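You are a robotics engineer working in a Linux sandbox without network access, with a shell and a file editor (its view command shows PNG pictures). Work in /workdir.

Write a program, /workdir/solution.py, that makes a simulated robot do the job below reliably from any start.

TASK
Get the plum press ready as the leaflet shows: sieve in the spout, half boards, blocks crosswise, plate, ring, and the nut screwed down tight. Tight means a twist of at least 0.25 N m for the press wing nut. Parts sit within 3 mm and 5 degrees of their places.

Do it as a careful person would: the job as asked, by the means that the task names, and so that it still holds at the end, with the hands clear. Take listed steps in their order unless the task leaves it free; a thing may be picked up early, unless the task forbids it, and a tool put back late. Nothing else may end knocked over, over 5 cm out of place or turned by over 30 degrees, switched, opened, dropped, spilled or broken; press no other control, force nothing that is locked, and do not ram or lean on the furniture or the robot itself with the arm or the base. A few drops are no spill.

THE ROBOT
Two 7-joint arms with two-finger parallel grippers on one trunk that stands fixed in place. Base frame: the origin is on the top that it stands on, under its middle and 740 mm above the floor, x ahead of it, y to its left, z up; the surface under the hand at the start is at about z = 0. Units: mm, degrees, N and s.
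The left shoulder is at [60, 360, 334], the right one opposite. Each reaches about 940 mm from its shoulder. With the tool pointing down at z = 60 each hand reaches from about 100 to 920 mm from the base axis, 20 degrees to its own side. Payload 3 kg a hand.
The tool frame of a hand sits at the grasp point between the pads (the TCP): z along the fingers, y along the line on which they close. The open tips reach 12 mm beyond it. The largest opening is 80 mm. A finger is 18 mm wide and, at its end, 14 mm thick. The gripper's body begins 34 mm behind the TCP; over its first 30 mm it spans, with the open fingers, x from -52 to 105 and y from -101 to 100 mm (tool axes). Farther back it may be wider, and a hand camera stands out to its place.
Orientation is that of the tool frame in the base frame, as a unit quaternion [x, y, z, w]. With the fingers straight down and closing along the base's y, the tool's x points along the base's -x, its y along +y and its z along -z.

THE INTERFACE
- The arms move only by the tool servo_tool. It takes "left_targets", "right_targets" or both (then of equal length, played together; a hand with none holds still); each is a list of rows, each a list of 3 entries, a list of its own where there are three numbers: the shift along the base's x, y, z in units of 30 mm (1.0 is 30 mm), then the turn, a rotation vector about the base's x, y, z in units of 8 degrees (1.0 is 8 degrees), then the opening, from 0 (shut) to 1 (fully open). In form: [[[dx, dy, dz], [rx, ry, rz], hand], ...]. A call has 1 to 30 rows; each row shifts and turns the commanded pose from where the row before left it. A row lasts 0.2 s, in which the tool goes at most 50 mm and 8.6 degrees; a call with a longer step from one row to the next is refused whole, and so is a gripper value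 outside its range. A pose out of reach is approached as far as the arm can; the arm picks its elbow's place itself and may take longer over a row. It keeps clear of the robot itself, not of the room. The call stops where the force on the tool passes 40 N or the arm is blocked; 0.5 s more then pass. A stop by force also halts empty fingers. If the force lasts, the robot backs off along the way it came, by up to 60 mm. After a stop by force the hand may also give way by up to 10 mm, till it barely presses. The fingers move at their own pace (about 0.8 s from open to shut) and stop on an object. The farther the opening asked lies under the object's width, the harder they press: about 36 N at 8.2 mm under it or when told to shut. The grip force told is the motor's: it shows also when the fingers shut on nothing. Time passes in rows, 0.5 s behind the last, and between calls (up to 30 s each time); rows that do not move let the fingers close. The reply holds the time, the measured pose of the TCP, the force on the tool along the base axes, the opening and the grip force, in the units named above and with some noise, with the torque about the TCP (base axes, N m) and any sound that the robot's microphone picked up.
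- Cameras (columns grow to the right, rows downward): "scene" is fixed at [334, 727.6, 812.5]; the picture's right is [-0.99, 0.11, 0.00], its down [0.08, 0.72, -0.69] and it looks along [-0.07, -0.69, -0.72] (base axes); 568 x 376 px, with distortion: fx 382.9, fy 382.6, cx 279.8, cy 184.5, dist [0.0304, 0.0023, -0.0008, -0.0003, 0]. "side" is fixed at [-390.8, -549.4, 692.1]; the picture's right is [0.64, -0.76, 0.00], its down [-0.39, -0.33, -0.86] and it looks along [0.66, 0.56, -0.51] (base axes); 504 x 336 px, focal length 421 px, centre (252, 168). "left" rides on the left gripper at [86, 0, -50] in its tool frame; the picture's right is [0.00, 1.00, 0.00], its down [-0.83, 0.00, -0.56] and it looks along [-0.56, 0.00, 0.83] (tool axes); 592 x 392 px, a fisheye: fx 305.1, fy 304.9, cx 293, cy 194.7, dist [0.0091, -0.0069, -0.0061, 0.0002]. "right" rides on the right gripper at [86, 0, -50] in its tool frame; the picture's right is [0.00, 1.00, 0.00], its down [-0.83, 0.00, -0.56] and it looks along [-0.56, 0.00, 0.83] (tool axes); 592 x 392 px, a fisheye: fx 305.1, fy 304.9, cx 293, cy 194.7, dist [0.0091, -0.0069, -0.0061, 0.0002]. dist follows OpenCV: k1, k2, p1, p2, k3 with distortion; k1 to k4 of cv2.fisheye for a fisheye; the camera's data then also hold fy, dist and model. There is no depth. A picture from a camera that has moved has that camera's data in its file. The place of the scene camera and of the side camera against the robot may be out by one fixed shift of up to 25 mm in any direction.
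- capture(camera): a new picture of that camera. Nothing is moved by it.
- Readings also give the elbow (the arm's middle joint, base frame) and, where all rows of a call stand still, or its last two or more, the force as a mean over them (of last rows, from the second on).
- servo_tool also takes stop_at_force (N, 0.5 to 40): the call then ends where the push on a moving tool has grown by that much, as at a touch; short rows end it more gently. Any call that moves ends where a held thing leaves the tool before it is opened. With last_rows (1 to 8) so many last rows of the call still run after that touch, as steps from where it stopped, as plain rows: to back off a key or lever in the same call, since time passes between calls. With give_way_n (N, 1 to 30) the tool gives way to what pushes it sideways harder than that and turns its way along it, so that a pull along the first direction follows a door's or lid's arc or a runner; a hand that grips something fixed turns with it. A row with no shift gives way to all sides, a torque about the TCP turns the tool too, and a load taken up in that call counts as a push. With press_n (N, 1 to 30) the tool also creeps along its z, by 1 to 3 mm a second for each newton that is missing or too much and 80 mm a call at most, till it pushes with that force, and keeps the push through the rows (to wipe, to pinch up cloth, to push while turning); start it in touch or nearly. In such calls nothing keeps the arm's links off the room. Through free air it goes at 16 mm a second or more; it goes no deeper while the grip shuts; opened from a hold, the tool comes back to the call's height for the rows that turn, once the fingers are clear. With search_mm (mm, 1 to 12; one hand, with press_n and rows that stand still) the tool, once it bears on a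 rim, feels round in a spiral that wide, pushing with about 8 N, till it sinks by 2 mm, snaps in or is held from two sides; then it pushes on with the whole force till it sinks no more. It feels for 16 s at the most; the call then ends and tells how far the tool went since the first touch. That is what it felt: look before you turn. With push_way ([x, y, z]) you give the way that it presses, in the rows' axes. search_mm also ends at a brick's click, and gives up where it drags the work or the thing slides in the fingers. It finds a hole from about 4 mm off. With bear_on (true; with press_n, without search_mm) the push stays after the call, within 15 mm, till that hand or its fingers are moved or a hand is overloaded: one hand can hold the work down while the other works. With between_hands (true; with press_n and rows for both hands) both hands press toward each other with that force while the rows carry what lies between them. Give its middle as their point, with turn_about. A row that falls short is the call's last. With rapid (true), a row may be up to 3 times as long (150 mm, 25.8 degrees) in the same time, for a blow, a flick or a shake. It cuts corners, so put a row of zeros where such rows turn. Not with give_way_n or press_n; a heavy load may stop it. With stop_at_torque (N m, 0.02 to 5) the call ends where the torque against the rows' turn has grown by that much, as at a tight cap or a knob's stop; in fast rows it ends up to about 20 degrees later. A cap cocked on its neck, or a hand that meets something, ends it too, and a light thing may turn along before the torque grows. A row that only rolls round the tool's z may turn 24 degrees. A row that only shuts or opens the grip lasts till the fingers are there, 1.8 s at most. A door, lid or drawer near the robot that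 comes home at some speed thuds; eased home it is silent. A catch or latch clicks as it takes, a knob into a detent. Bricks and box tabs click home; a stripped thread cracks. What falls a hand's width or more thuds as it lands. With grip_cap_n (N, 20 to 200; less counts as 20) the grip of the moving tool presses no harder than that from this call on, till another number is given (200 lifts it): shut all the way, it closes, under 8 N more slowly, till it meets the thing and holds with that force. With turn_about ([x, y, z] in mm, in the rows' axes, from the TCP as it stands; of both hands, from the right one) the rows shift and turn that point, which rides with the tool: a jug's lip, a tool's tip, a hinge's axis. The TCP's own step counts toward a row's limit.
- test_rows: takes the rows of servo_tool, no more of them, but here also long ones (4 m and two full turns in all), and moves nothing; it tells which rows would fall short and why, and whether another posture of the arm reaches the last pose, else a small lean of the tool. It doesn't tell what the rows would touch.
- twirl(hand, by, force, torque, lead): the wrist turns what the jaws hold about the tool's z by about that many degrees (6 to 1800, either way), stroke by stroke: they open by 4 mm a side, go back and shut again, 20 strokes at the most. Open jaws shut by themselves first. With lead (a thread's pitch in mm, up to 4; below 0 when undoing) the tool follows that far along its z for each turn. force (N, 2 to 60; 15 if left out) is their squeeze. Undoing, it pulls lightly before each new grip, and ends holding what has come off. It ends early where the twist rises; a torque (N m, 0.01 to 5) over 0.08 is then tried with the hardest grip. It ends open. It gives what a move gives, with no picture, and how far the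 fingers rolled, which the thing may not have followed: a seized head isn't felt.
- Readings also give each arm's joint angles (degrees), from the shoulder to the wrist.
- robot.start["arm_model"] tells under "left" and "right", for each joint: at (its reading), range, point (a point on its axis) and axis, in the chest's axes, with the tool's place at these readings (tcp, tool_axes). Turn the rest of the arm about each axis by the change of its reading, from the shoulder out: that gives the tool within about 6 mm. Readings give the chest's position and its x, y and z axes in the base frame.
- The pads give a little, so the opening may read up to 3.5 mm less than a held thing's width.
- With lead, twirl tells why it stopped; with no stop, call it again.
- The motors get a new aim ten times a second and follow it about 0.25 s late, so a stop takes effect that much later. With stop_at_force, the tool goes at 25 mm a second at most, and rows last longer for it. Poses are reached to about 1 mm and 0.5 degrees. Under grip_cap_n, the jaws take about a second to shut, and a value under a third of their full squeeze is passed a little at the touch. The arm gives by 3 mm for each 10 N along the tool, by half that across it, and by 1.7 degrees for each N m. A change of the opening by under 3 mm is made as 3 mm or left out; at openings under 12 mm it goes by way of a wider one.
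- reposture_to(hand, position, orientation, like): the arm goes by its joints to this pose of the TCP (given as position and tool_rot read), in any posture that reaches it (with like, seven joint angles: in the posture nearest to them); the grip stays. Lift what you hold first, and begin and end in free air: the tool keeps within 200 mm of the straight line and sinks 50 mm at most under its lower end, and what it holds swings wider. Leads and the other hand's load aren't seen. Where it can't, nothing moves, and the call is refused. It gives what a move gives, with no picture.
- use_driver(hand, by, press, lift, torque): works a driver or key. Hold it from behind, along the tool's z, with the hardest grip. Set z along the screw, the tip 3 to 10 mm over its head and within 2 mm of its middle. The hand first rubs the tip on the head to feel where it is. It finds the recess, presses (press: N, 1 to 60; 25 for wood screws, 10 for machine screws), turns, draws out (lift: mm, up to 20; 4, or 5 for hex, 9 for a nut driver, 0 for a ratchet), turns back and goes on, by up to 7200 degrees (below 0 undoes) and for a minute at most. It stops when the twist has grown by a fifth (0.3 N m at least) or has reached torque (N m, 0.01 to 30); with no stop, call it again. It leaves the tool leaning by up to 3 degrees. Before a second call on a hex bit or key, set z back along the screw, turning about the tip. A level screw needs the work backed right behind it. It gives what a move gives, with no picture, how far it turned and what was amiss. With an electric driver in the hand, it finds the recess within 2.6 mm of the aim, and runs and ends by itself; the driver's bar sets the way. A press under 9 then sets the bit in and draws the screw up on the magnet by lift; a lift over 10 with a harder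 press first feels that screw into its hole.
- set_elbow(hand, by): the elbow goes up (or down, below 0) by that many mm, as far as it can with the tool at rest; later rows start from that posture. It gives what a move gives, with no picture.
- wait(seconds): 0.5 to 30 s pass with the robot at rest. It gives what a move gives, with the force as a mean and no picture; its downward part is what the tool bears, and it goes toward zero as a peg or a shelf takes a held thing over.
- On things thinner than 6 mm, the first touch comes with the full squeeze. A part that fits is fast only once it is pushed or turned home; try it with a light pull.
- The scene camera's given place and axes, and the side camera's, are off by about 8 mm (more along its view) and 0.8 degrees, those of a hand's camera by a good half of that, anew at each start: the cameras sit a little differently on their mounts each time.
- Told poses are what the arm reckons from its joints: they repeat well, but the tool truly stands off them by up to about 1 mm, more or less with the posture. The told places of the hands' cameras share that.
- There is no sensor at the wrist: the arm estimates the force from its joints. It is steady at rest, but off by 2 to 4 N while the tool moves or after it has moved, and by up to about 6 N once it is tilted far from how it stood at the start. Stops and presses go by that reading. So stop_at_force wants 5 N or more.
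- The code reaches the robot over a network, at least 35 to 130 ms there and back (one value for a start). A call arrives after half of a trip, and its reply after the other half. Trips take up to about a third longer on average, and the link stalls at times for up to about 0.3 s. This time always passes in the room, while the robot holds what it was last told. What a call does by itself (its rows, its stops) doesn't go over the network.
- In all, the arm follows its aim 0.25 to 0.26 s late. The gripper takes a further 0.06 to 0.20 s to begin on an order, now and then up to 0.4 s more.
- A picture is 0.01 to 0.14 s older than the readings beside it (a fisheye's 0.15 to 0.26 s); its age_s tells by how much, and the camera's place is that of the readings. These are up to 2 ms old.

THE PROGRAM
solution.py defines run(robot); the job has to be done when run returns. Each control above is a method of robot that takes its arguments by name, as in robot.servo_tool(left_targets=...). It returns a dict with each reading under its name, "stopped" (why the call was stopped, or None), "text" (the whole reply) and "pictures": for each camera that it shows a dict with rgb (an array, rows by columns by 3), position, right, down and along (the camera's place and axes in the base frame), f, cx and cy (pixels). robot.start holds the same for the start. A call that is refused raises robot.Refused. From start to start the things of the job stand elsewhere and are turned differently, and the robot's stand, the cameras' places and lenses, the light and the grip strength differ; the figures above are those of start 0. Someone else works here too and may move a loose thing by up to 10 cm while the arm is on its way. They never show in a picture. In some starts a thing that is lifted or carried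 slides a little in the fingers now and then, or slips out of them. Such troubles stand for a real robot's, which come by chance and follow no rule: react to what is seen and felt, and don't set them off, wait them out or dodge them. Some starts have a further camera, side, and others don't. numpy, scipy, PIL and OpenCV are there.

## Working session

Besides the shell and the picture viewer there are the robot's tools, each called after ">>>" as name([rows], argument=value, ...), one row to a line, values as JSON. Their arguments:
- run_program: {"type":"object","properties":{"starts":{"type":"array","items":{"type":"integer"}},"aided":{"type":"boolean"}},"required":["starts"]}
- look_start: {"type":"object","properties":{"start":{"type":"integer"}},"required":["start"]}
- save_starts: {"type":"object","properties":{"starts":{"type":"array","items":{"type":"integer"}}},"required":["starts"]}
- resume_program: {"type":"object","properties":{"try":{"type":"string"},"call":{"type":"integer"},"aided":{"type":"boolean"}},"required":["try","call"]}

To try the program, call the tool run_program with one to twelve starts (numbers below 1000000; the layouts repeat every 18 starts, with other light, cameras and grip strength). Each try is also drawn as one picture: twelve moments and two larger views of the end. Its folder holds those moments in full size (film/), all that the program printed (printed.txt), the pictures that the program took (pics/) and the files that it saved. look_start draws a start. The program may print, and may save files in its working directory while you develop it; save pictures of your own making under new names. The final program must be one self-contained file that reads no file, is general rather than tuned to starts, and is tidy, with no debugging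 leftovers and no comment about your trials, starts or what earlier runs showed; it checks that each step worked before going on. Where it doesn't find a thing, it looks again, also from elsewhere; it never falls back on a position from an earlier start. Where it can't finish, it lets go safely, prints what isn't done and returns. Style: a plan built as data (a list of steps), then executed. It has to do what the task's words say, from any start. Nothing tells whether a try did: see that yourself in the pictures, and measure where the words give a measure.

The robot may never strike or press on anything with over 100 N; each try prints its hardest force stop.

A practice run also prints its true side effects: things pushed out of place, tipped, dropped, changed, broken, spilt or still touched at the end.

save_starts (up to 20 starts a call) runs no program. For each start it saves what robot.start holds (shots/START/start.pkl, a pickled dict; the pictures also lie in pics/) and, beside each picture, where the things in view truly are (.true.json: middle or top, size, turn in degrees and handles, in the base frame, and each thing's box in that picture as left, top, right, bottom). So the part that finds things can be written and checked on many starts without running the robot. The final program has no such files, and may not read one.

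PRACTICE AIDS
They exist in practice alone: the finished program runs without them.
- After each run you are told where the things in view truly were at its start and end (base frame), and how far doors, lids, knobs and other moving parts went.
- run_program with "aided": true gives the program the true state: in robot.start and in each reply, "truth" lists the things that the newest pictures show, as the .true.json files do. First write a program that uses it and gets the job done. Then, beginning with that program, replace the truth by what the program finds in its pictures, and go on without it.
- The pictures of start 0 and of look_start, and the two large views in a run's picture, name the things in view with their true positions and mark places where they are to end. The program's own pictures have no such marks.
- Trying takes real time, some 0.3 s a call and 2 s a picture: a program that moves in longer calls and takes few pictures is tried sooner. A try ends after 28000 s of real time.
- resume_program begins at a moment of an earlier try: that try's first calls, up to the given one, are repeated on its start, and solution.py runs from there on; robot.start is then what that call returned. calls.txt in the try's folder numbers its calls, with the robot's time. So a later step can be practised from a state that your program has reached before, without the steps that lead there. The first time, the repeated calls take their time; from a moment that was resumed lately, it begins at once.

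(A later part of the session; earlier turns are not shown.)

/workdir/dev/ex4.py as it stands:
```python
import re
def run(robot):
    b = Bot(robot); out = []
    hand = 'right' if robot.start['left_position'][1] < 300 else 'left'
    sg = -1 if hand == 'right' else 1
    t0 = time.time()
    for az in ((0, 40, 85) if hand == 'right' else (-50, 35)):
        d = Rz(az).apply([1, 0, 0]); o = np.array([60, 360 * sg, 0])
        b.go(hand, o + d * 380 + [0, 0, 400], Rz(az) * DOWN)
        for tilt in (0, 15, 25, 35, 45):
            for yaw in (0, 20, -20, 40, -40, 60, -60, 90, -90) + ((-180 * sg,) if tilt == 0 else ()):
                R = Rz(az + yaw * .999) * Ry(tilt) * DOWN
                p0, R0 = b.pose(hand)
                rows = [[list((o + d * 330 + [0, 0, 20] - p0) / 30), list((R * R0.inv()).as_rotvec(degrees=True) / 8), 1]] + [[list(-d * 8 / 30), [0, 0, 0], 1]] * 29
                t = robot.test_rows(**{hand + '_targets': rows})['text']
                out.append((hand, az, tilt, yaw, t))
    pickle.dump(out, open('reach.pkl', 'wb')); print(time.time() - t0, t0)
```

```bash
cd /workdir && cat src/c_vision.py
```

```text
# ---------------------------------------------------------------- vision

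CELL = 2.5  # size of a cell of the top views in which things are searched for
AREA = np.array([-100.0, -800.0]), np.array([850.0, 800.0])


def ramp(value, low, high):
    return np.clip((value - low) / (high - low), 0, 1)


class View:
    """A fisheye picture from a hand.  `mount` is that hand's camera error, shared by its views."""

    def __init__(self, picture, mount, opening):
        axes = np.array([picture["right"], picture["down"], picture["along"]]).T
        self.told = pose(picture["position"])
        self.told[:3, :3] = Rotation.from_matrix(axes).as_matrix()
        self.mount = mount
        self.gripper = Body(gripper(round(opening)), self.told @ inv(CAMERA))
        self.focal = np.array([picture["f"], picture["fy"]])
        self.centre = np.array([picture["cx"], picture["cy"]])
        self.lens = np.r_[picture["dist"][::-1], 1]
        self.size = np.array(picture["rgb"].shape[1::-1])
        self.rgb = picture["rgb"].astype(np.float32) + 4
        middle = self.rgb[20:260, 60:-60].reshape(-1, 3)
        pale = np.ptp(middle, axis=1) / middle.max(1)
        self.rgb /= np.median(middle[pale <= np.quantile(pale, 0.5)], 0)
        mix = np.array([[0.3, 0.35, 0.15], [0.7, 0, -0.7], [0.4, -0.8, 0.4]], np.float32)
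        self.contrast = 110 * self.rgb @ mix.T
        self.colours = self.sort_colours()

    def sort_colours(self):
        rgb = cv2.GaussianBlur(self.rgb, (0, 0), 0.8)
        light = rgb.mean(2)
        r, g, b = np.moveaxis(rgb / (3 * light[..., None]), 2, 0)
        around = cv2.medianBlur(np.clip(100 * light, 1, 255).astype(np.uint8), 91) / 100
        red, warm, green = ramp(r - g, 0.13, 0.21), ramp(r - b, 0.04, 0.12), ramp(g - r, 0.025, 0.065)
        return {"red": red, "warm": warm * (1 - red), "green": green,
                "dark": ramp(light / around, 0.82, 0.62) * (1 - warm) * (1 - green),
                "white": ramp(light, 1.1, 1.4) * (1 - ramp(r - b, 0.1, 0.16))}

    @property
    def eye(self):
        return (self.told @ self.mount)[:3, 3]

    def project(self, points, nudge=np.eye(4)):
        p = put(inv(self.told @ self.mount @ nudge), points)
        radius = norm(p[..., :2]) + 1e-9
        angle = np.minimum(np.arctan2(radius, p[..., 2]), 1.3)
        return p[..., :2] * (angle * np.polyval(self.lens, angle ** 2) / radius)[..., None] * self.focal + self.centre

    def inside(self, pixels):
        return ((pixels > 5) & (pixels < self.size - 6)).all(-1) & (norm(pixels - self.centre) < 305)

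    def shows(self, points, hiders=()):
        clear = self.inside(self.project(points))
        for body in (self.gripper, *hiders):
            clear[clear] = ~body.hides(points[clear], self.eye)
        return clear

    def overlooks(self, point):
        return unit(self.eye - point)[2] > 0.72

    def sample(self, image, points):
        return cv2.remap(image.astype(np.float32), self.project(points).astype(np.float32), None, cv2.INTER_LINEAR)

    def top_view(self, colour, z, hiders):
        """+1 where the level z shows the colour, -1 where it shows another, 0 where it is unseen."""
        def level(cell):
            x, y = np.meshgrid(*[np.arange(a, b, cell) for a, b in zip(*AREA)], indexing="ij")
            return np.stack([x, y, np.full_like(x, z)], -1)

        coarse, fine = level(4 * CELL), level(CELL)
        seen = self.shows(coarse.reshape(-1, 3) + [1.5 * CELL, 1.5 * CELL, 0], hiders).reshape(coarse.shape[:2])
        return (2 * self.sample(self.colours[colour], fine) - 1) * np.kron(seen, np.ones((4, 4), np.float32))

    def find_edges(self, body, sweep, reach, hiders):
        """Looks across each visible edge of the body for a strong edge in the picture: all together
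        may lie `sweep` pixels off, each one `reach` more.  Gives the edge points, the pixels found,
        the edges' normals, how far each find strays from the others, and its strength."""
        shape = body.shape
        index = shape.visible(put(inv(body.pose), self.eye))
        outside = shape.points[index] + 0.3 * (shape.face_a[index] + shape.face_b[index])
        index = index[self.shows(put(body.pose, outside), hiders)]
        if len(index) < 10:
            return None
        points, rows = shape.points[index], np.arange(len(index))
        pixels = self.project(put(body.pose, points))
        along = unit(self.project(put(body.pose, points + 0.3 * shape.ways[index])) - pixels)
        across = along[:, ::-1] * [1, -1]

        steps = np.arange(-sweep - reach - 1.5, sweep + reach + 1.51, 0.5)
        line = pixels[:, None] + steps[:, None] * across[:, None]
        profile = np.mean([cv2.remap(self.contrast, (line + k * along[:, None]).astype(np.float32), None,
                                     cv2.INTER_CUBIC, borderMode=cv2.BORDER_REPLICATE) for k in (-1, 0, 1)], 0)
        slope = norm(profile[:, 4:] + profile[:, 3:-1] - profile[:, 1:-3] - profile[:, :-4]) / 2
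        steps = steps[2:-2]

        shifts = np.array(list(product(np.arange(-sweep, sweep + 1), repeat=2)))
        offsets = shifts[norm(shifts) <= sweep] @ across.T
        votes = np.sqrt(slope)[rows, np.round(2 * (offsets - steps[0])).astype(int)].sum(1)
        common = offsets[votes.argmax()]

        stray = steps[1:-1] - common[:, None]
        peak = (slope[:, 1:-1] >= slope[:, :-2]) & (slope[:, 1:-1] > slope[:, 2:]) & (np.abs(stray) <= reach)
        best = (peak * slope[:, 1:-1] / (1 + (stray / (0.6 * reach)) ** 2)).argmax(1)
        a, b, c = (slope[rows, best + k] for k in range(3))
        offset = steps[best + 1] + 0.25 * np.clip((a - c) / (a - 2 * b + c - 1e-6), -1, 1)
        return points, pixels + offset[:, None] * across, across, offset - common, b * peak.any(1)


def settle(views, body, slack, sweep, hiders=(), about=None, calibrate=False):
    """Moves the body till its edges lie on those in the pictures, and tells which share of them do.
    `slack` is the doubt in its six freedoms, taken in the frame `about`.  With `calibrate`
    the mount of the views' camera is fitted too."""
    about = pose(body.middle) if about is None else about
    held = inv(about) @ body.pose
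    doubt = np.r_[slack, np.multiply([5, 5, 5, 0.5, 0.5, 0.5], calibrate)] / 2
    free = np.flatnonzero(doubt)
    moved, probes = np.zeros(12), np.eye(12)[free] * 0.01
    for sweep, reach in ((sweep, 5), (sweep // 2, 4), (sweep // 3, 4), (0, 3), (0, 3), (0, 2), (0, 2)):
        matrix, vector = np.diag(doubt[free] ** -2), moved[free] / doubt[free] ** 2
        matched = []
        for view in views:
            edges = view.find_edges(body, sweep, reach, hiders)
            if edges is None:
                continue
            points, found, across, stray, strength = edges

            def misses(change):
                where = about @ twist((moved + change)[:6]) @ held
                return ((view.project(put(where, points), twist(change[6:])) - found) * across).sum(1)

            miss = misses(np.zeros(12))
            slopes = np.array([(misses(probe) - miss) / 0.01 for probe in probes])
            weight = ramp(strength, 4, 19) / (1 + (stray / (0.3 * reach)) ** 2)
            matrix, vector = matrix + (slopes * weight) @ slopes.T, vector + slopes @ (weight * miss)
            matched += list((strength > 7) & (np.abs(miss) < 1))
        step = np.zeros(12)
        step[free] = -np.linalg.solve(matrix, vector)
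        moved += step
        body.pose = about @ twist(moved[:6]) @ held
        views[0].mount[:] = views[0].mount @ twist(step[6:])
    return sum(matched) / max(len(matched), 30)


def grid(half):
    axis = np.arange(-half, half + 0.1, CELL)
    return np.meshgrid(axis, axis, indexing="ij")


def stencil(inside, outside=None):
    """Weights that add up to 1 over a top view with the colour inside and without it outside."""
    if outside is None:
        gap = CELL * cv2.distanceTransform((~inside).astype(np.uint8), cv2.DIST_L2, 5)
        outside = (gap > 4) & (gap < 12)
    return (0.5 * inside / inside.sum() - 0.5 * outside / outside.sum()).astype(np.float32)


def matches(layers, yaws, least, spacing):
    """The poses at which the stencils of the (top view, stencil) layers fit best, best first."""
    best, best_yaw = -1.0, 0.0
    for yaw in yaws:
        score = 0
        for top_view, weights in layers:
            middle = (len(weights) - 1) / 2
            turned = cv2.warpAffine(weights, cv2.getRotationMatrix2D((middle, middle), yaw, 1), weights.shape)
            score += cv2.filter2D(top_view, -1, turned, borderType=cv2.BORDER_CONSTANT) / len(layers)
        best, best_yaw = np.maximum(best, score), np.where(score > best, yaw, best_yaw)
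    peaks = (best > least) & (best >= cv2.dilate(best, np.ones((int(spacing / CELL) | 1,) * 2)))
    cells = sorted(map(tuple, np.argwhere(peaks)), key=lambda cell: -best[cell])
    return [pose((*(AREA[0] + CELL * np.array(cell)), 0), best_yaw[cell]) for cell in cells]


def pooled(views, colour, z, hiders):
    layers = [view.top_view(colour, z, hiders) for view in views]
    return (np.sum(layers, 0) / np.maximum(np.count_nonzero(layers, axis=0), 1)).astype(np.float32)


def find_press(views, hiders):
    """Matches the ring of staves and the green tray with its spout."""
    x, y = grid(160)
    staves = np.abs(np.hypot(x, y) - 64) < 7
    tray = (np.abs(np.hypot(x, y) - 89) < 7) | (np.hypot(x - SPOUT, y) < 24)
    layers = [(pooled(views, "warm", RIM, hiders), stencil(staves)),
              (pooled(views, "green", SPOUT_TOP, hiders), stencil(tray))]
    found = matches(layers, range(0, 360, 6), 0.17, 100)
    return Body(PRESS, found[0]) if found else None


def find_leaflet(views, hiders):
    """Matches the foot and the two ends of the leaflet's white, sloping face."""
    x, y = grid(250)
    foot = stencil((np.abs(x - 12) < 10) & (np.abs(y) < 210), (np.abs(x + 12) < 10) & (np.abs(y) < 210))
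    layers = [(pooled(views, "white", 5, hiders), foot)] * 3
    for z in (30, 70, 120):
        level = np.abs(x - z / 2 - 5) < 10
        ends = stencil(level & (np.abs(np.abs(y) - 198) < 12), level & (np.abs(np.abs(y) - 224) < 12))
        layers.append((pooled(views, "white", z, hiders), ends))
    found = [Body(LEAFLET, place) for place in matches(layers, range(-60, 61, 3), 0.2, 40)[:6]]
    fits = [settle(views, body, [10, 10, 0, 0, 0, 4], 9, hiders) for body in found]
    return found[np.argmax(fits)] if found and max(fits) > 0.5 else None


def resting(kind, rest):
    """The pose of a part that lies on the table at the origin, turned by (tilt, roll)."""
    turn = pose(tilt=rest[0], roll=rest[1])
    lowest = min(put(turn, kind.shape.points)[:, 2].min(), 0)
    return shifted(turn, *-put(turn, kind.shape.middle)[:2], -lowest)


@lru_cache(maxsize=None)
def footprint(kind, rest):
    x, y = grid(85)
    below = np.c_[x.ravel(), y.ravel(), np.full(x.size, -1)]
    return stencil(Body(kind.shape, resting(kind, rest)).hides(below, 1e4 * UP).reshape(x.shape))


def find_parts(view, kind, hiders, rest=(0, 0)):
    """Everything on the table, not too far aside of the camera, that is like this kind of part."""
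    lying = resting(kind, rest)
    top_view = view.top_view(kind.colour, 1.3 * put(lying, kind.shape.middle)[2], hiders)
    places = matches([(top_view, footprint(kind, rest))], range(0, kind.period or 1, 10), 0.4, 20)
    parts = [Part(kind.shape, place @ lying, kind) for place in places if view.overlooks(place[:3, 3])]
    parts = parts[:kind.count + 4]
    for part in parts:
        part.fit = settle([view], part, [8, 8, 0, 0, 0, 15 * (kind.period > 0)], 6, hiders)
    return [part for part in parts if part.fit > 0.7]
```

```bash
cd /workdir && cat src/d_motion.py
```

```text
# ---------------------------------------------------------------- the arms

ROW_MM, ROW_DEGREES, FULL_OPENING = 30.0, 8.0, 80.0
OWN_SPACE = 103.0  # a hand may come this near to the upright axis of a shoulder


class Setback(Exception):
    """Something did not go as planned, and has to be looked at again."""


class NoWay(Setback):
    """A move was not begun, as no clear way was found for it."""


def clearance(balls, bodies):
    """For each set of balls (x, y, z, radius), the least gap to the bodies."""
    flat = balls.reshape(-1, 4)
    gaps = np.full(len(flat), FAR)
    for body in bodies:
        size = norm(body.shape.high - body.shape.low) / 2
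        near = np.flatnonzero(norm(flat[:, :3] - body.middle) - flat[:, 3] < size + FAR)
        gaps[near] = np.minimum(gaps[near], body.distance(flat[near, :3], flat[near, 3]))
    return gaps.reshape(balls.shape[:2]).min(1)


def carried(poses, balls):
    points = np.einsum("nij,mj->nmi", poses[:, :3, :3], balls[:, :3]) + poses[:, None, :3, 3]
    return np.concatenate([points, np.broadcast_to(balls[:, 3:], (*points.shape[:2], 1))], 2)


class Linkage:
    """The kinematics of one arm, for many postures at once."""

    def __init__(self, start, name):
        model = start["arm_model"][name]
        chest = pose(start["chest position"])
        chest[:3, :3] = np.transpose(start["chest axes"])
        self.at = np.array(model["at"])
        self.low, self.high = np.transpose(model["range"])
        self.points = put(chest, np.array(model["point"]))
        self.axes = unit(np.array(model["axis"]) @ chest[:3, :3].T)
        self.tcp = put(chest, np.array(model["tcp"]))
        self.tool_axes = chest[:3, :3] @ np.transpose(model["tool_axes"])

    def forward(self, joints):
        turn, shift = np.tile(np.eye(3), (len(joints), 1, 1)), 0
        points, axes = [], []
        for point, axis, angle in zip(self.points, self.axes, np.radians(joints - self.at).T):
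            points.append(turn @ point + shift)
            axes.append(turn @ axis)
            turn = turn @ Rotation.from_rotvec(angle[:, None] * axis).as_matrix()
            shift = points[-1] - turn @ point
        return turn @ self.tcp + shift, turn @ self.tool_axes, np.stack(points, 1), np.stack(axes, 1)

    def solve(self, poses, joints):
        """Joint angles near the given ones for each pose, and by how much they miss it."""
        for _ in range(25):
            tcp, turn, points, axes = self.forward(joints)
            miss = np.c_[(poses[:, :3, 3] - tcp) / 300,
                         Rotation.from_matrix(poses[:, :3, :3] @ turn.transpose(0, 2, 1)).as_rotvec()]
            slopes = np.concatenate([np.cross(axes, tcp[:, None] - points) / 300, axes], 2)
            for _ in range(2):
                damped = slopes.transpose(0, 2, 1) @ slopes + 1e-3 * np.eye(6)
                step = (slopes @ np.linalg.solve(damped, miss[..., None]))[..., 0]
                slopes = slopes * ~(((joints <= self.low) & (step < 0)) | ((joints >= self.high) & (step > 0)))[..., None]
            step /= np.maximum(1, np.abs(step).max(1, keepdims=True) / 0.35)
            joints = np.clip(joints + np.degrees(step), self.low, self.high)
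        return joints, 300 * norm(miss)

    def balls(self, joints):
        """The wrist and the forearm as balls."""
        _, _, points, axes = self.forward(joints)
        wrist, elbow, pitch = points[:, 4], points[:, 3], axes[:, 5]
        centres = [wrist + share * (elbow - wrist) for share in (0, 0.2, 0.4, 0.7)]
        centres += [wrist + 70 * pitch, wrist - 70 * pitch]
        return np.concatenate([np.stack(centres, 1), np.full((len(joints), len(centres), 1), 66.0)], 2)


class Arm:
    """One arm with its hand and camera.  `readings` is shared by both arms."""

    def __init__(self, robot, readings, name):
        self.robot, self.readings, self.name = robot, readings, name
        self.side = 1 if name == "left" else -1
        self.linkage = Linkage(robot.start, name)
        self.shoulder = self.linkage.points[0]
        self.mount = np.eye(4)
        self.asked = FULL_OPENING
        self.dice = np.random.default_rng(0)
        self.load = None  # the part held, with its pose in the tool frame

    def reading(self, name):
        return np.array(self.readings[f"{self.name}_{name}"])

    @property
    def pose(self):
        frame = pose(self.reading("position"))
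        frame[:3, :3] = Rotation.from_quat(self.reading("tool_rot")).as_matrix()
        return frame

    @property
    def width(self):
        return float(self.reading("width"))

    def look(self):
        self.readings.update(self.robot.wait(seconds=0.5))
        return View(self.robot.capture(camera=self.name)["pictures"][self.name], self.mount, self.width)

    # Paths run straight in polar terms: radius, bearing and height from the shoulder, then the
    # hand's heading against that bearing, its tilt and its roll.

    def polar(self, frame):
        offset = frame[:3, 3] - self.shoulder
        yaw, tilt, roll = Rotation.from_matrix(frame[:3, :3] @ DOWN[:3, :3]).as_euler("ZYX", degrees=True)
        heading = wrap(yaw - bearing(offset), -45 * self.side)
        return np.array([norm(offset[:2]), bearing(offset), frame[2, 3], heading, tilt, roll])

    def from_polar(self, terms):
        radius, azimuth, z, heading, tilt, roll = terms
        x, y, _ = put(pose(self.shoulder, azimuth), np.array([radius, 0, 0]))
        return pose((x, y, z), azimuth + heading, tilt, roll) @ DOWN

    def path(self, corners, step=16.0):
        terms = [corners[0]]
        for a, b in zip(corners, corners[1:]):
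            length = norm((b - a) * [1, np.radians(max(a[0], b[0])), 1, 2, 3, 3])
            terms += list(np.linspace(a, b, int(np.ceil(length / step)) + 1)[1:])
        return np.array([self.from_polar(t) for t in terms])

    def judge(self, poses, opening, bodies, load=None):
        """For each pose of the hand, the gap to the bodies and how awkward it is (inf: out of reach)."""
        poses = np.asarray(poses)
        terms = np.array([self.polar(frame) for frame in poses])
        seeds = np.tile([0.0, 15, 0, 125, 0, 50, 0], (len(poses), 1))
        seeds[:, [0, 2, 6]] = self.side * terms[:, [1, 1, 3]] * [-0.5, -0.45, 0.9]
        joints, miss = self.linkage.solve(poses, seeds)
        hand = carried(poses, hand_balls(round(opening)))
        gap = np.minimum(clearance(hand, bodies), clearance(self.linkage.balls(joints), bodies))
        if load:
            points = put(load.pose, load.shape.points[::2])
            gap = np.minimum(gap, clearance(carried(poses, np.c_[points, 0 * points[:, 0]]), bodies))
        own = (norm(hand[..., :2] - self.shoulder[:2]) - hand[..., 3]).min(1) - OWN_SPACE
        spare = np.minimum(joints - self.linkage.low, self.linkage.high - joints).min(1)
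        strain = (2 * ramp(spare, 15, 0) + 3 * ramp(joints[:, 5], 30, 0) + 2 * ramp(own, 20, 0)
                  + (terms[:, 3] / 120) ** 2 + 3 * ramp(np.abs(terms[:, 3]), 100, 140) + (terms[:, 0] / 600) ** 2)
        return gap, np.where((miss < 1) & (own > 0) & (spare > 0.5), strain, np.inf)

    def rows(self, poses):
        rows = []
        for a, b in zip(poses, poses[1:]):
            shift, turn = between(a, b)
            rows.append([list(shift / ROW_MM), list(turn / ROW_DEGREES), self.asked / FULL_OPENING])
        return rows

    def reaches(self, poses, last):
        """Asks the robot whether the hand can go from where it is through these poses."""
        chosen = np.unique(np.linspace(0, len(poses) - 1, 29).round().astype(int))
        rows = self.rows([self.pose, *poses[chosen], last])
        return "fall short" not in self.robot.test_rows(**{f"{self.name}_targets": rows})["text"]

    def play(self, rows, **options):
        for first in range(0, len(rows), 30):
            self.readings.update(self.robot.servo_tool(**{f"{self.name}_targets": rows[first:first + 30]}, **options))
            if self.readings["stopped"]:
                break
        return self.readings["stopped"]

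    def slide(self, goal, step=10.0, **options):
        """A short, straight move.  Tells why it was stopped, if it was."""
        shift, turn = between(self.pose, goal)
        count = int(max(norm(shift) / step, 3 * norm(turn) / step)) + 1
        row = [list(shift / count / ROW_MM), list(turn / count / ROW_DEGREES), self.asked / FULL_OPENING]
        return self.play([row] * count, **options)

    def set_jaws(self, opening):
        self.asked = float(np.clip(opening, 0, FULL_OPENING))
        self.play(self.rows([self.pose] * 3))

    def routes(self, start, goal, opening, bodies, load):
        """The clear ways from one pose to another, best first, each with its gaps.
        Plain arches are tried first, then arches that swerve at both ends."""
        a, b = self.polar(start), self.polar(goal)
        levels = sorted({max(a[2], b[2], level) for level in (0, 130, 230, 340, 400)})

        def arch(first, last, z):
            return [a, first, *[np.r_[end[:2], max(z, end[2]), end[3:]] for end in (first, last)], last, b]

        def swerve(end):
            change = self.dice.normal(size=6) * [45, 7, 30, 20, 8, 0] + [15, 0, 50, -0.15 * end[3], 0, 0]
            return end + change * self.dice.random()

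        ways, roomy = [], False
        options = [[a, b]] + [arch(a, b, z) for z in levels]
        for _ in range(5):
            for corners in options:
                poses = self.path(corners)
                gap, strain = self.judge(poses, opening, bodies, load)
                away = np.minimum(norm(poses[:, :3, 3] - start[:3, 3]), norm(poses[:, :3, 3] - goal[:3, 3]))
                least = np.where(away < 130, min(gap[0], gap[-1]) - 1, FAR)
                if np.all(gap > np.minimum(least, 5)) and np.isfinite(strain[1:]).all():
                    ways.append(((1 + 0.3 * strain[1:] + 8 * ramp(gap[1:], 30, 0) ** 2).sum(), poses, gap))
                    roomy |= np.all(gap > np.minimum(least, 15))
            if roomy:
                break
            options = [arch(swerve(a), swerve(b), self.dice.choice(levels)) for _ in range(12)]
        return [way[1:] for way in sorted(ways, key=lambda way: way[0])]

    def travel(self, goal, bodies, then=None):
        """Goes to the goal by a clear way, the slower the nearer it passes to things.
        The pose `then` has to be in reach from there."""
        for poses, gap in self.routes(self.pose, goal, max(self.width, self.asked), bodies, self.load)[:4]:
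            if self.reaches(poses, goal if then is None else then):
                break
        else:
            raise NoWay(f"the {self.name} arm has no clear way")
        moves = [between(a, b) for a, b in zip(poses, poses[1:])]
        paces = np.clip(0.7 * np.minimum(gap[:-1], gap[1:]), 7, 40)
        times = np.cumsum([0] + [max(norm(shift) / pace, norm(turn) / min(8, pace / 3), 1e-6)
                                 for (shift, turn), pace in zip(moves, paces)])
        terms = np.array([self.polar(frame) for frame in poses])
        ticks = np.linspace(0, times[-1], int(times[-1]) + 2)
        timed = np.transpose([np.interp(ticks, times, column) for column in terms.T])
        stopped = self.play(self.rows([self.from_polar(t) for t in timed]))
        shift, turn = between(self.pose, goal)
        if stopped or norm(shift) > 8 or norm(turn) > 4:
            raise Setback(f"the {self.name} arm was held up: {stopped}")
```

```bash
cd /workdir && cat src/e_task.py; cat dev/debug.py dev/build.py dev/dry.py dev/dryall.sh
```

```text
# ---------------------------------------------------------------- the job

HOVER = 45.0  # height over a grasp from which the hand looks at it
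ROOM_TO_TAKE, ROOM_TO_LEAVE = 16.0, 7.0  # how much wider than the part the jaws open
DETOUR = 14.0  # the cost of setting a part down to take it anew
TWIST, PITCH = 0.4, 2.0  # N m to which the nut is tightened; mm it sinks in a turn
ATTEMPTS = 8


@dataclass(frozen=True)
class Step:
    """One step of the leaflet.  `at` and `yaw` are the part's place in the frame of the press;
    on the way there, the hand halts and aims with the part's foot at each of the `halts`."""
    title: str
    action: str
    kind: str = ""
    at: tuple = (0, 0, 0)
    yaw: float = 0.0
    halts: tuple = ()


@dataclass
class Grasp:
    arm: Arm
    part: Part
    hold: np.ndarray  # the tool in the frame of the part
    width: float
    opening: float
    cost: float


def turns(kind):
    """The turns that leave a part looking the same."""
    return [pose(yaw=yaw) for yaw in range(0, 360, kind.period or 15)]


def holds(grip):
    """The tool poses of a grip in the frame of the part, each with its cost."""
    for along, tilt in product(grip.alongs, grip.tilts):
        tool = pose(tilt=tilt) @ DOWN
        tool[:3, 3] = [along, 0, 0] - put(tool, np.array([-9.0 * np.sign(tilt), 0, 12]))
        yield pose(grip.spot, grip.heading) @ tool, 0.02 * abs(tilt) + (along / 25) ** 2


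def cost_of(arm, poses, opening, bodies, heights, least=0.8):
    """How cramped and awkward it is to come down through the heights to each pose (inf: it can't be done)."""
    poses = np.array(poses)
    costs = np.zeros(len(poses))
    for height in heights:
        live = np.isfinite(costs)
        if live.any():
            gap, strain = arm.judge(shifted(poses[live], z=height), opening, bodies)
            costs[live] += np.where(gap > least, strain + 8 * least / np.maximum(gap, least), np.inf) / (1 + 2 * (height > 0))
    return costs


def error_of(part, goal):
    """How far the part is from the goal, in mm and in degrees."""
    off = inv(goal) @ part.pose
    lean = np.degrees(np.arccos(min(off[2, 2], 1)))
    period = part.kind.period
    spin = abs(wrap(bearing(off[:, 0]) * 360 / period) * period / 360) if period else 0
    return norm(put(off, part.shape.middle * (UP if period < 360 else 1)) - part.shape.middle), np.hypot(lean, spin)


class Job:
    def __init__(self, robot):
        self.robot = robot
        readings = dict(robot.start)
        self.arms = [Arm(robot, readings, name) for name in ("left", "right")]
        self.fixed = [Body(MAST, pose())] + [Body(ARM_FOOT, pose(arm.shoulder * [1, 1, 0])) for arm in self.arms]
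        self.press = self.leaflet = self.active = None
        self.loose, self.placed = [], []

    def bodies(self, *without):
        known = [*self.fixed, self.press, self.leaflet, *self.loose, *self.placed]
        return [body for body in known if body and body not in without]

    def hiders(self, *without):
        loads = [Body(arm.load.shape, arm.pose @ arm.load.pose) for arm in self.arms
                 if arm.load and arm.load not in without]
        return self.bodies(*without) + loads

    # ---- moving

    def park(self, arm):
        y = self.press.pose[1, 3] + 430 * arm.side if self.press else arm.shoulder[1]
        arm.travel(pose((330, y, 400), tilt=25) @ DOWN, self.bodies())

    def move(self, arm, goal, then=None):
        """Moves one arm while the other keeps out of the way."""
        if self.active not in (None, arm):
            self.park(self.active)
        self.active = arm
        arm.travel(goal, self.bodies(), then)

    def look_at(self, arm, point, distance, yaw=0.0, tilt=34.0):
        camera = pose(point, yaw, tilt) @ DOWN @ pose(-CAMERA[:3, 3]) @ CAMERA @ pose((0, 0, -distance))
        self.move(arm, camera @ inv(CAMERA))
        return arm.look()

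    # ---- finding things

    def find_press(self, step):
        """Finds the press and the leaflet, and learns on the press how each camera sits on its hand."""
        views = []
        for x, y in ((330, 280), (450, 200), (300, 450)):
            for arm in self.arms:
                self.active = None
                views.append(self.look_at(arm, (x, y * arm.side, 0), 480))
            self.press = find_press(views, self.fixed)
            if self.press:
                break
        else:
            raise Setback("the press is not to be seen")
        self.active = self.arms[0]
        for arm in self.arms[::-1]:
            middle = put(self.press.pose, RIM * UP)
            ahead = bearing(middle - arm.shoulder)
            close = [self.look_at(arm, middle, distance, ahead + arm.side * heading, tilt) for heading, tilt, distance
                     in ((70, 34, 260), (70, 10, 330), (-70, 34, 260), (-70, 5, 270))]
            settle(close, self.press, [10, 10, 0, 0, 0, 3], 24, calibrate=True)
            close.append(self.look_at(arm, (middle[0] + 10, middle[1] + 240 * arm.side, 0), 440))
            if settle(close, self.press, [10, 10, 0, 0, 0, 3], 6, calibrate=True) < 0.55:
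                raise Setback("what was found is not the press")
            views += close
        self.leaflet = find_leaflet(views, self.bodies(self.leaflet))
        for view in (views[-6], views[-1]):
            self.take_stock(view)

    def missing(self):
        known = self.loose + self.placed + [arm.load for arm in self.arms if arm.load]
        return [kind for kind in KINDS.values() if sum(part.kind is kind for part in known) < kind.count]

    def take_stock(self, view):
        """Adds the missing parts that this picture shows."""
        found = [part for kind in self.missing() for part in find_parts(view, kind, self.hiders())]
        for part in sorted(found, key=lambda part: -part.fit):
            points = put(part.pose, part.shape.points)
            if part.kind in self.missing() and all(other.distance(points).min() > -3 for other in self.bodies()) \
                    and all(norm(other.middle - part.middle) > 20 for other in self.loose):
                self.loose.append(part)

    def search(self, near=None):
        """Looks over the table from more and more places till no part is missing."""
        x, y, _ = self.press.pose[:3, 3]
        spots = [(x + dx, y + side * dy) for dx, dy in ((10, 240), (150, 200), (-90, 150), (60, 400), (170, 40))
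                 for side in (1, -1)]
        if near is not None:
            spots.sort(key=lambda spot: norm(spot - near[:2]))
        for spot in spots:
            if not self.missing():
                return
            try:
                self.take_stock(self.look_at(self.arms[int(spot[1] < y)], (*spot, 0), 440))
            except Setback:
                continue

    def press_in(self, view):
        """The press as it stands in this picture, which cancels the arm's own errors."""
        press = Body(PRESS, self.press.pose)
        fit = settle([view], press, [2, 2, 1, 0, 0, 0.5], 6, self.hiders(self.press))
        return press.pose if fit > 0.4 else self.press.pose

    def see_load(self, arm, view):
        """Finds how the part lies between the fingers."""
        tool, load = arm.pose, arm.load
        best = None
        for shift, tilt in ((0, 0), (0, 12), (0, -12), (8, 0), (-8, 0), (0, 25), (0, -25)):
            guess = Part(load.shape, tool @ pose((shift, 0, 0), tilt=tilt) @ load.pose, load.kind)
            guess.fit = settle([view], guess, [6, 1, 6, 2, 10, 2], 18, about=tool)
            best = guess if best is None or guess.fit > best.fit else best
            if best.fit > 0.7:
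                break
        if best.fit < 0.45:
            raise Setback(f"the {load.kind.name} is not to be seen in the hand")
        load.pose, load.fit = inv(tool) @ best.pose, best.fit

    # ---- taking a part

    def grasps(self, parts, goal):
        """Grasps on these parts, best first; those that can also put the part at the goal lead."""
        kind, grasps = parts[0].kind, []
        for skews in ((0,), (20, -20), (35, -35)):
            for arm, grip in product(self.arms, kind.grips):
                tools, costs = zip(*[(spin @ hold, cost) for hold, cost in holds(grip) for spin in turns(kind)])
                placing = cost_of(arm, goal @ tools, grip.width + ROOM_TO_LEAVE, self.bodies(*parts), (0, 30, 70))
                placing = placing.reshape(-1, len(turns(kind))).min(1).repeat(len(turns(kind)))
                costs = costs + np.minimum(placing, DETOUR) + 0.5 * (arm is not self.active)
                for part, skew in product(parts, skews):
                    opening = min(grip.width + ROOM_TO_TAKE + 0.7 * abs(skew), FULL_OPENING)
                    skewed = [pose(tool[:3, 3], skew) @ pose(-tool[:3, 3]) @ tool for tool in tools] if skew else tools
                    total = costs + cost_of(arm, part.pose @ skewed, opening, self.bodies(part), (0, HOVER), 4)
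                    total += 2 * (arm.side * (part.middle[1] - goal[1, 3]) < 0)
                    grasps += [Grasp(arm, part, skewed[i], grip.width, opening, total[i])
                               for i in np.argsort(total)[:6] if np.isfinite(total[i])]
            if grasps:
                break
        return sorted(grasps, key=lambda grasp: grasp.cost)

    def take(self, kind, goal):
        if not any(part.kind is kind for part in self.loose):
            self.search()
        parts = [part for part in self.loose if part.kind is kind]
        for grasp in self.grasps(parts, goal)[:12] if parts else ():
            arm, part = grasp.arm, grasp.part
            hover = shifted(part.pose @ grasp.hold, z=HOVER)
            try:
                self.move(arm, hover, part.pose @ grasp.hold)
                break
            except NoWay:
                continue
        else:
            raise Setback(f"no {kind.name} is within reach")
        arm.set_jaws(grasp.opening)

        view = arm.look()
        if settle([view], part, [6, 6, 1, 0, 0, 6 * (kind.period > 0)], 15, self.hiders(part)) < 0.55:
            self.loose.remove(part)
            self.search(part.middle)
            raise Setback(f"the {kind.name} is not where it was")
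        tool = part.pose @ grasp.hold
        arm.slide(shifted(tool, z=30))
        stopped = arm.slide(tool, 5, stop_at_force=8)
        if not stopped:
            arm.set_jaws(0)
        self.loose.remove(part)
        if stopped or not -4.5 < arm.width - grasp.width < 2:
            arm.set_jaws(grasp.opening)
            arm.slide(hover)
            self.search(part.middle)
            raise Setback(f"the {kind.name} was not caught")
        in_hand = inv(arm.pose) @ part.pose
        square = pose(yaw=0)
        arm.load, arm.grip_width = Part(kind.shape, square @ in_hand, kind), arm.width
        arm.slide(hover)
        self.check_hold(arm)
        self.see_load(arm, arm.look())
        return arm

    def check_hold(self, arm):
        if arm.width < arm.grip_width - 5:
            name, arm.load = arm.load.kind.name, None
            self.search(arm.pose[:3, 3])
            raise Setback(f"the {name} slipped out of the hand")

    # ---- putting it in its place

    def let_go(self, arm):
        part, arm.load = Part(arm.load.shape, arm.pose @ arm.load.pose, arm.load.kind), None
        arm.set_jaws(arm.width + ROOM_TO_LEAVE + 1)
        arm.slide(shifted(arm.pose, z=HOVER), 8)
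        return part

    def free_spots(self, arm):
        """A few roomy spots on the table at a handy distance from the arm."""
        x, y = np.meshgrid(np.arange(-170, 171, 20), np.arange(-420, 421, 20))
        spots = np.c_[x.ravel(), y.ravel(), np.zeros(x.size)] + self.press.pose[:3, 3]
        room = clearance(np.c_[spots + 15 * UP, np.full(x.size, 60)][:, None], self.bodies())
        costs = 100 / np.maximum(room, 0.1) + np.abs(norm((spots - arm.shoulder)[:, :2]) - 380) / 100
        chosen = []
        for i in np.argsort(costs):
            if room[i] > 2 and len(chosen) < 5 and all(norm(spots[i] - spot) > 70 for spot in chosen):
                chosen.append(spots[i])
        return chosen

    def set_aside(self, arm, goal):
        """Puts the part down where it can be taken in a way that suits the goal."""
        load = arm.load
        parts = [Part(load.shape, pose(spot, yaw), load.kind)
                 for spot in self.free_spots(arm) for yaw in range(0, 360, 30)]
        costs = dict(zip(parts, cost_of(arm, [part.pose @ inv(load.pose) for part in parts],
                                        arm.width + ROOM_TO_LEAVE, self.bodies(), (0, HOVER))))
        grasps = self.grasps([part for part in parts if np.isfinite(costs[part])], goal)
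        for place in dict.fromkeys(g.part for g in sorted(grasps, key=lambda g: g.cost + costs[g.part])):
            try:
                self.move(arm, shifted(place.pose @ inv(load.pose), z=HOVER), place.pose @ inv(load.pose))
                break
            except NoWay:
                continue
        else:
            raise Setback("there is no free spot on the table")
        self.check_hold(arm)
        self.see_load(arm, arm.look())
        tool = place.pose @ inv(load.pose)
        arm.slide(shifted(tool, z=15))
        arm.slide(shifted(tool, z=-1), 3, stop_at_force=7)
        self.loose.append(self.let_go(arm))

    def deliver(self, arm, step):
        """Brings the held part to its place.  Tells whether that can be done with this grasp."""
        load = arm.load
        places = [pose(step.at, step.yaw) @ spin for spin in turns(load.kind)]
        costs = cost_of(arm, self.press.pose @ places @ inv(load.pose), arm.width + ROOM_TO_LEAVE,
                        self.bodies(), (0, 30, 70))
        press = self.press.pose

        def aim(height):
            return press @ shifted(place, z=height - step.at[2]) @ inv(load.pose)

        for place in [places[i] for i in np.argsort(costs)[:5] if np.isfinite(costs[i])]:
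            try:
                self.move(arm, aim(step.halts[0]), aim(step.at[2]))
                break
            except NoWay:
                continue
        else:
            return False
        for height in step.halts:
            for attempt in range(4):
                if attempt or height != step.halts[0]:
                    if arm.slide(aim(height), 5, stop_at_force=8):
                        arm.slide(shifted(arm.pose, z=20))
                        raise Setback(f"the {step.kind} met something on its way")
                self.check_hold(arm)
                view = arm.look()
                self.see_load(arm, view)
                press = self.press_in(view)
                shift, turn = between(arm.pose, aim(height))
                if norm(shift[:2]) < 0.8 and norm(turn) < 1.5:
                    break
        arm.slide(aim(step.halts[-1] - 2), 3)
        arm.slide(aim(step.at[2] - 1), 2.5, stop_at_force=7)
        if arm.pose[2, 3] > aim(step.at[2] + 2.5)[2, 3]:
            arm.slide(aim(step.halts[-1]), 5)
            raise Setback(f"the {step.kind} did not go in")
        return True

    def fit_part(self, step):
        kind, place = KINDS[step.kind], pose(step.at, step.yaw)
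        arm = next((arm for arm in self.arms if arm.load), None) or self.take(kind, self.press.pose @ place)
        if not self.deliver(arm, step):
            self.set_aside(arm, self.press.pose @ place)
            raise Setback(f"the {kind.name} has to be taken another way")
        part = self.let_go(arm)
        view = arm.look()
        part.fit = settle([view], part, [3, 3, 1.5, 2, 2, 3 * (kind.period > 0)], 10, self.hiders())
        self.placed.append(part)
        distance, angle = error_of(part, self.press_in(view) @ place)
        if part.fit < 0.3 or distance > 2.5 or angle > 4:
            self.loose.append(self.placed.pop())
            raise Setback(f"the {kind.name} lies {distance:.1f} mm and {angle:.1f} degrees off")

    def tighten(self, step):
        pass

    def clear(self, step):
        self.park(self.active)


ABOVE = SPINDLE_TOP + 14
PLAN = [
    Step("find the press and its parts", "find_press"),
    Step("sieve in the spout", "fit_part", "sieve", (SPOUT, 0, SPOUT_TOP - 18), 0, (SPOUT_TOP + 14,)),
    *[Step(f"{which} half board", "fit_part", "board", (0, 0, PLUMS), yaw, (ABOVE, RIM + 10))
      for which, yaw in (("far", 0), ("near", 180))],
    *[Step(f"layer {layer + 1}, block {number + 1}", "fit_part", "block",
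           (0, side, z) if yaw == 0 else (side, 0, z), yaw, (ABOVE, z + 22))
      for layer, (z, yaw) in enumerate(((178, 0), (195, 90), (212, 0)))
      for number, side in enumerate((-32, 32) if yaw == 0 else (32, -32))],
    Step("plate", "fit_part", "plate", (0, 0, 234), 0, (ABOVE,)),
    Step("ring", "fit_part", "ring", (0, 0, 255), 0, (ABOVE,)),
    Step("nut on the spindle", "fit_part", "nut", (0, 0, 275), 0, (ABOVE,)),
    Step("nut screwed down tight", "tighten"),
    Step("hands clear", "clear"),
]


def run(robot):
    job = Job(robot)
    for number, step in enumerate(PLAN):
        for _ in range(ATTEMPTS):
            try:
                getattr(job, step.action)(step)
                break
            except (Setback, robot.Refused) as setback:
                print(f"{step.title}: {setback}")
        else:
            print("Not done:", "; ".join(later.title for later in PLAN[number:]))
            return
    print("The press is ready.")


# ======== development logging
import time as _time, pickle as _pickle, traceback as _tb
np.set_printoptions(precision=1, suppress=True, linewidth=200)
_LOG = []; _J = []; _N = [0]; _ST = []
def _say(*a):
    t = _J[0].arms[0].readings['t'] if _J else 0
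    _LOG.append(f'[{_N[0]} {t:.0f}] ' + ' '.join(str(x) for x in a))
    open('debug.txt', 'w').write('\n'.join(_LOG) + '\n')
def _six(a, b): return np.r_[between(a, b)]
def _wrap(cls, name, show):
    f = getattr(cls, name)
    def g(*a, **k):
        r = f(*a, **k); show(r, *a, **k); return r
    setattr(cls, name, g)
_settle = settle
def settle(views, body, slack, sweep, hiders=(), about=None, calibrate=False):
    p0 = body.pose; f = _settle(views, body, slack, sweep, hiders, about, calibrate)
    nm = body.kind.name if hasattr(body, 'kind') else 'press' if body.shape is PRESS else 'leaflet'
    if slack[0] != 8:
        _say('   fit', nm, 'in hand' if about is not None else '', f'{f:.2f}', 'moved', _six(p0, body.pose), 'at', body.pose[:3, 3], np.r_[between(np.eye(4), views[0].mount)] if calibrate else '', 'pic', getattr(views[0], 'n', 0))
        _ST.append((getattr(views[0], 'n', 0), nm, p0, body.pose, f, views[0].mount.copy()))
    return f
def _lk(r, arm): r.n = _N[0]; _PIC.append((_N[0], arm.name, arm.width))
_PIC = []
_wrap(Arm, 'look', _lk)
_wrap(Arm, 'travel', lambda r, arm, goal, *a: _say('  travel', arm.name, arm.polar(goal).round(), 'err', _six(goal, arm.pose), 'q', arm.reading('joint angles').round()))
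_wrap(Arm, 'slide', lambda r, arm, goal, *a, **k: (k or r) and _say('  slide', arm.name, 'err', _six(goal, arm.pose), 'F', arm.reading('wrist_force'), 'w', arm.width, r))
_wrap(Arm, 'set_jaws', lambda r, arm, o: _say('  jaws', round(o, 1), '->', arm.width))
_wrap(Arm, 'reaches', lambda r, arm, *a: r or _say('  NOT REACHED', _LAST[0]['text'][-200:]))
_wrap(Job, '__init__', lambda r, job, *a: _J.append(job))
_eo = error_of
def error_of(part, goal):
    r = _eo(part, goal); _say('  ERROR', part.kind.name, np.round(r, 1), _six(goal, part.pose)[:3]); return r
_LAST = [None]
class _Robot:
    def __init__(s, r): s.r = r
    def __getattr__(s, n):
        f = getattr(s.r, n)
        if n in ('start', 'Refused'): return f
        def g(**k):
            _N[0] += 1; r = _LAST[0] = f(**k)
            if r.get('sound') or 'sound' in r.get('text', '') or 'hear' in r.get('text', ''): _say('  SOUND', [l for l in r['text'].split('\n') if 'sound' in l or 'hear' in l])
            if n == 'twirl': _say('  twirl', k, {x: r[x] for x in r if x in ('stopped', 'fingers rolled', 'strokes') or x.startswith(k['hand']) and x.split('_')[1] in ('position', 'torque', 'width', 'wrist')}, r['text'][:300].split('\n')[0])
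            return r
        return g
def _state(job):
    return dict(press=job.press.pose, leaflet=job.leaflet and job.leaflet.pose, mounts=[a.mount for a in job.arms], active=job.active.name, asked=[a.asked for a in job.arms],
                loose=[(p.kind.name, p.pose) for p in job.loose], placed=[(p.kind.name, p.pose) for p in job.placed])
_STATES = []
def _mark(name):
    f = getattr(Job, name)
    def g(job, step):
        if job.press: _STATES.append((_N[0], step.title, _state(job)))
        _say('STEP', step.title)
        try: return f(job, step)
        except Exception as e: _say('SETBACK', repr(e)); raise
    setattr(Job, name, g)
for _n in {s.action for s in PLAN}: _mark(_n)
_run = run
RESUME = None
def run(robot):
    global PLAN
    if RESUME:
        n, title, s = _pickle.loads(RESUME); _N[0] = n
        PLAN = PLAN[[x.title for x in PLAN].index(title):]
        def init(r, job, *a):
            job.press = Body(PRESS, s['press']); job.leaflet = Body(LEAFLET, s['leaflet'])
            for a, m, o in zip(job.arms, s['mounts'], s['asked']): a.mount[:] = m; a.asked = o
            job.active = [a for a in job.arms if a.name == s['active']][0]
            job.loose, job.placed = [[Part(KINDS[k].shape, p, KINDS[k]) for k, p in s[w]] for w in ('loose', 'placed')]
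        _wrap(Job, '__init__', init)
    try: _run(_Robot(robot))
    finally: _say('END cpu', round(_time.process_time())); _pickle.dump((_ST, _STATES, _PIC), open('debug.pkl', 'wb'))
import glob,sys
out=sys.argv[1] if len(sys.argv)>1 else '/workdir/dev/sol.py'
open(out,'w').write(''.join(open(f).read() for f in sorted(glob.glob('/workdir/src/*.py'))+sys.argv[2:]))
import sys,time,pickle; sys.path.insert(0,'/workdir/dev')
import sol; from sol import *
np.set_printoptions(precision=1,suppress=True,linewidth=200)
class Fake:
    class Refused(Exception): pass
    def __init__(s,k):
        s.start=pickle.load(open(f'/workdir/shots/{k}/start.pkl','rb')); s.now=dict(s.start); s.t=0; s.w={}
    def wait(s,seconds): s.t+=seconds; return s.now
    def test_rows(s,**k): return {'text':'ok'}
    def servo_tool(s,**k):
        for h in ('left','right'):
            for d,r,o in k.get(h+'_targets',[]):
                assert norm(np.array(d))*30<=50 and norm(np.array(r))*8<=8.6,(d,r)
                s.now[h+'_position']=np.array(s.now[h+'_position'])+np.array(d)*30
                s.now[h+'_tool_rot']=(Rotation.from_rotvec(np.array(r)*8,degrees=True)*Rotation.from_quat(s.now[h+'_tool_rot'])).as_quat()
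                s.now[h+'_width']=o*80 if o else s.ww-1; s.t+=.2
        s.t+=.5
        return s.now
sol.settle=lambda *a,**k:1.0
Arm.look=lambda s:None
def main(k):
    W=pickle.load(open('/workdir/tmp/worlds.pkl','rb'))[k]
    r=Fake(k); J=Job(r); J.press=Body(PRESS,W[0]); J.leaflet=Body(LEAFLET,W[1]); J.loose=[Part(KINDS[n].shape,p,KINDS[n]) for n,p in W[2]]
    J.park(J.arms[0]); J.park(J.arms[1]); J.active=J.arms[1]
    out=[]
    r.w=lambda h:[a for a in J.arms if a.name==h][0]
    osj=Arm.set_jaws
    def sj(arm,o):
        if o==0:
            T=arm.pose; p=min(J.loose,key=lambda p:norm(p.middle-T[:3,3])); r.ww=min((g.width for g in p.kind.grips),key=lambda w:abs(arm.asked-16-w)); t=arm.polar(T)
            out.append(f"{p.kind.name[:3]}:{arm.name[0]} r{t[0]:.0f} h{t[3]:.0f} t{t[4]:.0f} o{arm.asked-r.ww-16:.0f}".replace(" o0",""))
        if o>0 and arm.asked==0: out[-1]+=f">h{arm.polar(arm.pose)[3]:.0f}"
        osj(arm,o)
    Arm.set_jaws=sj; t0=time.time()
    for st in PLAN[1:]:
        for _ in range(3):
            try: getattr(J,st.action)(st); break
            except Setback as e: out.append('!!'+str(e).replace(' has to be taken another way',''))
        else: break
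    Arm.set_jaws=osj
    print(k,round(r.t),round(time.time()-t0),' | '.join(out),flush=True)
if __name__=="__main__":
    for k in sys.argv[1:]: main(int(k))
cd /workdir; python dev/build.py; export OMP_NUM_THREADS=1 OPENBLAS_NUM_THREADS=1; (python dev/dry.py 0 1 2 3 4 5 6 7 8 > tmp/d1.txt 2>&1 & python dev/dry.py 9 10 11 12 13 14 15 16 17 > tmp/d2.txt 2>&1; wait); cat tmp/d1.txt tmp/d2.txt
```

```bash
cd /workdir && grep -n "twirl" -B12 -A6 dev/ex3.py dev/ex4.py dev/ex2.py | head -90; ls runs; grep -rn "twirl" runs/*/calls.txt | head; grep -h -i "roll\|stroke\|twist" runs/00[4-8]*/printed.txt | head -20
```

```text
dev/ex3.py-13-        test(p, R)
dev/ex3.py-14-    rep([230, -385, 120], Ry(25) * DOWN, None)
dev/ex3.py-15-    rep([300, -385, 120], Ry(25) * DOWN, [0, -5, 0, 172, 0, 40, 0])
dev/ex3.py-16-    rep([300, -385, 120], Ry(25) * DOWN, [-60, -5, 60, 172, 0, 40, 0])
dev/ex3.py-17-    rep([300, -385, 320], Ry(25) * DOWN, [60, -5, -60, 172, 0, 40, 0])
dev/ex3.py-18-    rep([515, -136, 120], Rz(7) * DOWN, [25, 10, 0, 140, 0, 30, 20])
dev/ex3.py-19-    b.go('right', [515.6, -135.7, 60], Rz(7) * DOWN); b.snap('right')
dev/ex3.py-20-    b.go('right', [515.6, -135.7, 17], Rz(7) * DOWN, step=15); b.snap('right')
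dev/ex3.py-21-    b.last = robot.servo_tool(right_targets=[[[0, 0, 0], [0, 0, 0], 0]]); b.open['right'] = 0; show('grip', b.last); b.snap('right')
dev/ex3.py-22-    b.go('right', [515.6, -135.7, 330], Rz(7) * DOWN); b.snap('right')
dev/ex3.py-23-    b.go('right', [300, 0, 310], DOWN); b.snap('right')
dev/ex3.py-24-    b.go('right', [300, 0, 280], DOWN, step=3, stop_at_force=6); show('down', b.last); b.snap('right')
dev/ex3.py:25:    b.last = robot.twirl(hand='right', by=360, force=20, torque=.35, lead=4); show('twirl', b.last); b.snap('right')
dev/ex3.py-26-    print([t for t in b.log[-1]['truth'] if 'nut' in t['name']])
dev/ex3.py:27:    b.last = robot.twirl(hand='right', by=720, force=20, torque=.35, lead=4); show('twirl', b.last); b.snap('right')
dev/ex3.py-28-    print([t for t in b.log[-1]['truth'] if 'nut' in t['name']])
dev/ex3.py-29-    p, R = b.pose('right')
dev/ex3.py-30-    b.go('right', p + [0, 0, 70], R, opening=1); b.snap('right')
dev/ex3.py-31-    b.go('right', [330, -220, 340], DOWN)
dev/ex3.py-32-    b.go('right', [291.3, -203.6, 100], Rz(-20) * DOWN)
dev/ex3.py-33-    b.go('right', [291.3, -203.6, 31], Rz(-20) * DOWN, step=15)
002_start6
003_start0
004_start0
005_start0
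006_start0
007_start0
008_start0
008_start1
009_start0
009_start1
009_start2
009_start3
009_start4
009_start5
009_start6
009_start7
009_start8
010_start10
010_start11
010_start12
010_start13
010_start14
010_start15
010_start16
010_start17
010_start9
runs/007_start0/calls.txt:23:23 48.8 s twirl
runs/007_start0/calls.txt:25:25 99.4 s twirl
twirl | t: 48.8; right_position: [300.1, 0.1, 289.7]; right_tool_rot: [0.001, 1.0, 0.004, 0.001]; right_wrist_force: [-0.5, 0.4, 1.2]; right_mean force: [-0.49, 0.43, 1.18]; right_torque: [-0.08, 0.06, 0.02]; right_width: 73.0; right_grasp_force: 0.0; right_joint angles: [32.7, -18.5, 23.1, 143.7, 9.1, 53.3, 49.3]; fingers rolled: 360.0; strokes: 3 | ['stopped', 'text', 't', 'fingers rolled', 'strokes', 'truth', 'pictures']
twirl | t: 99.4; right_position: [300.0, -0.1, 285.3]; right_tool_rot: [0.006, 1.0, 0.008, 0.004]; right_wrist_force: [1.0, 1.0, 0.4]; right_mean force: [1.08, 1.66, 0.47]; right_torque: [-0.11, 0.19, 0.15]; right_width: 73.0; right_grasp_force: 0.1; right_joint angles: [21.6, -20.4, 34.0, 144.3, 14.3, 52.5, 46.0]; fingers rolled: 720.0; strokes: 5 | ['stopped', 'text', 't', 'fingers rolled', 'strokes', 'truth', 'pictures']
```

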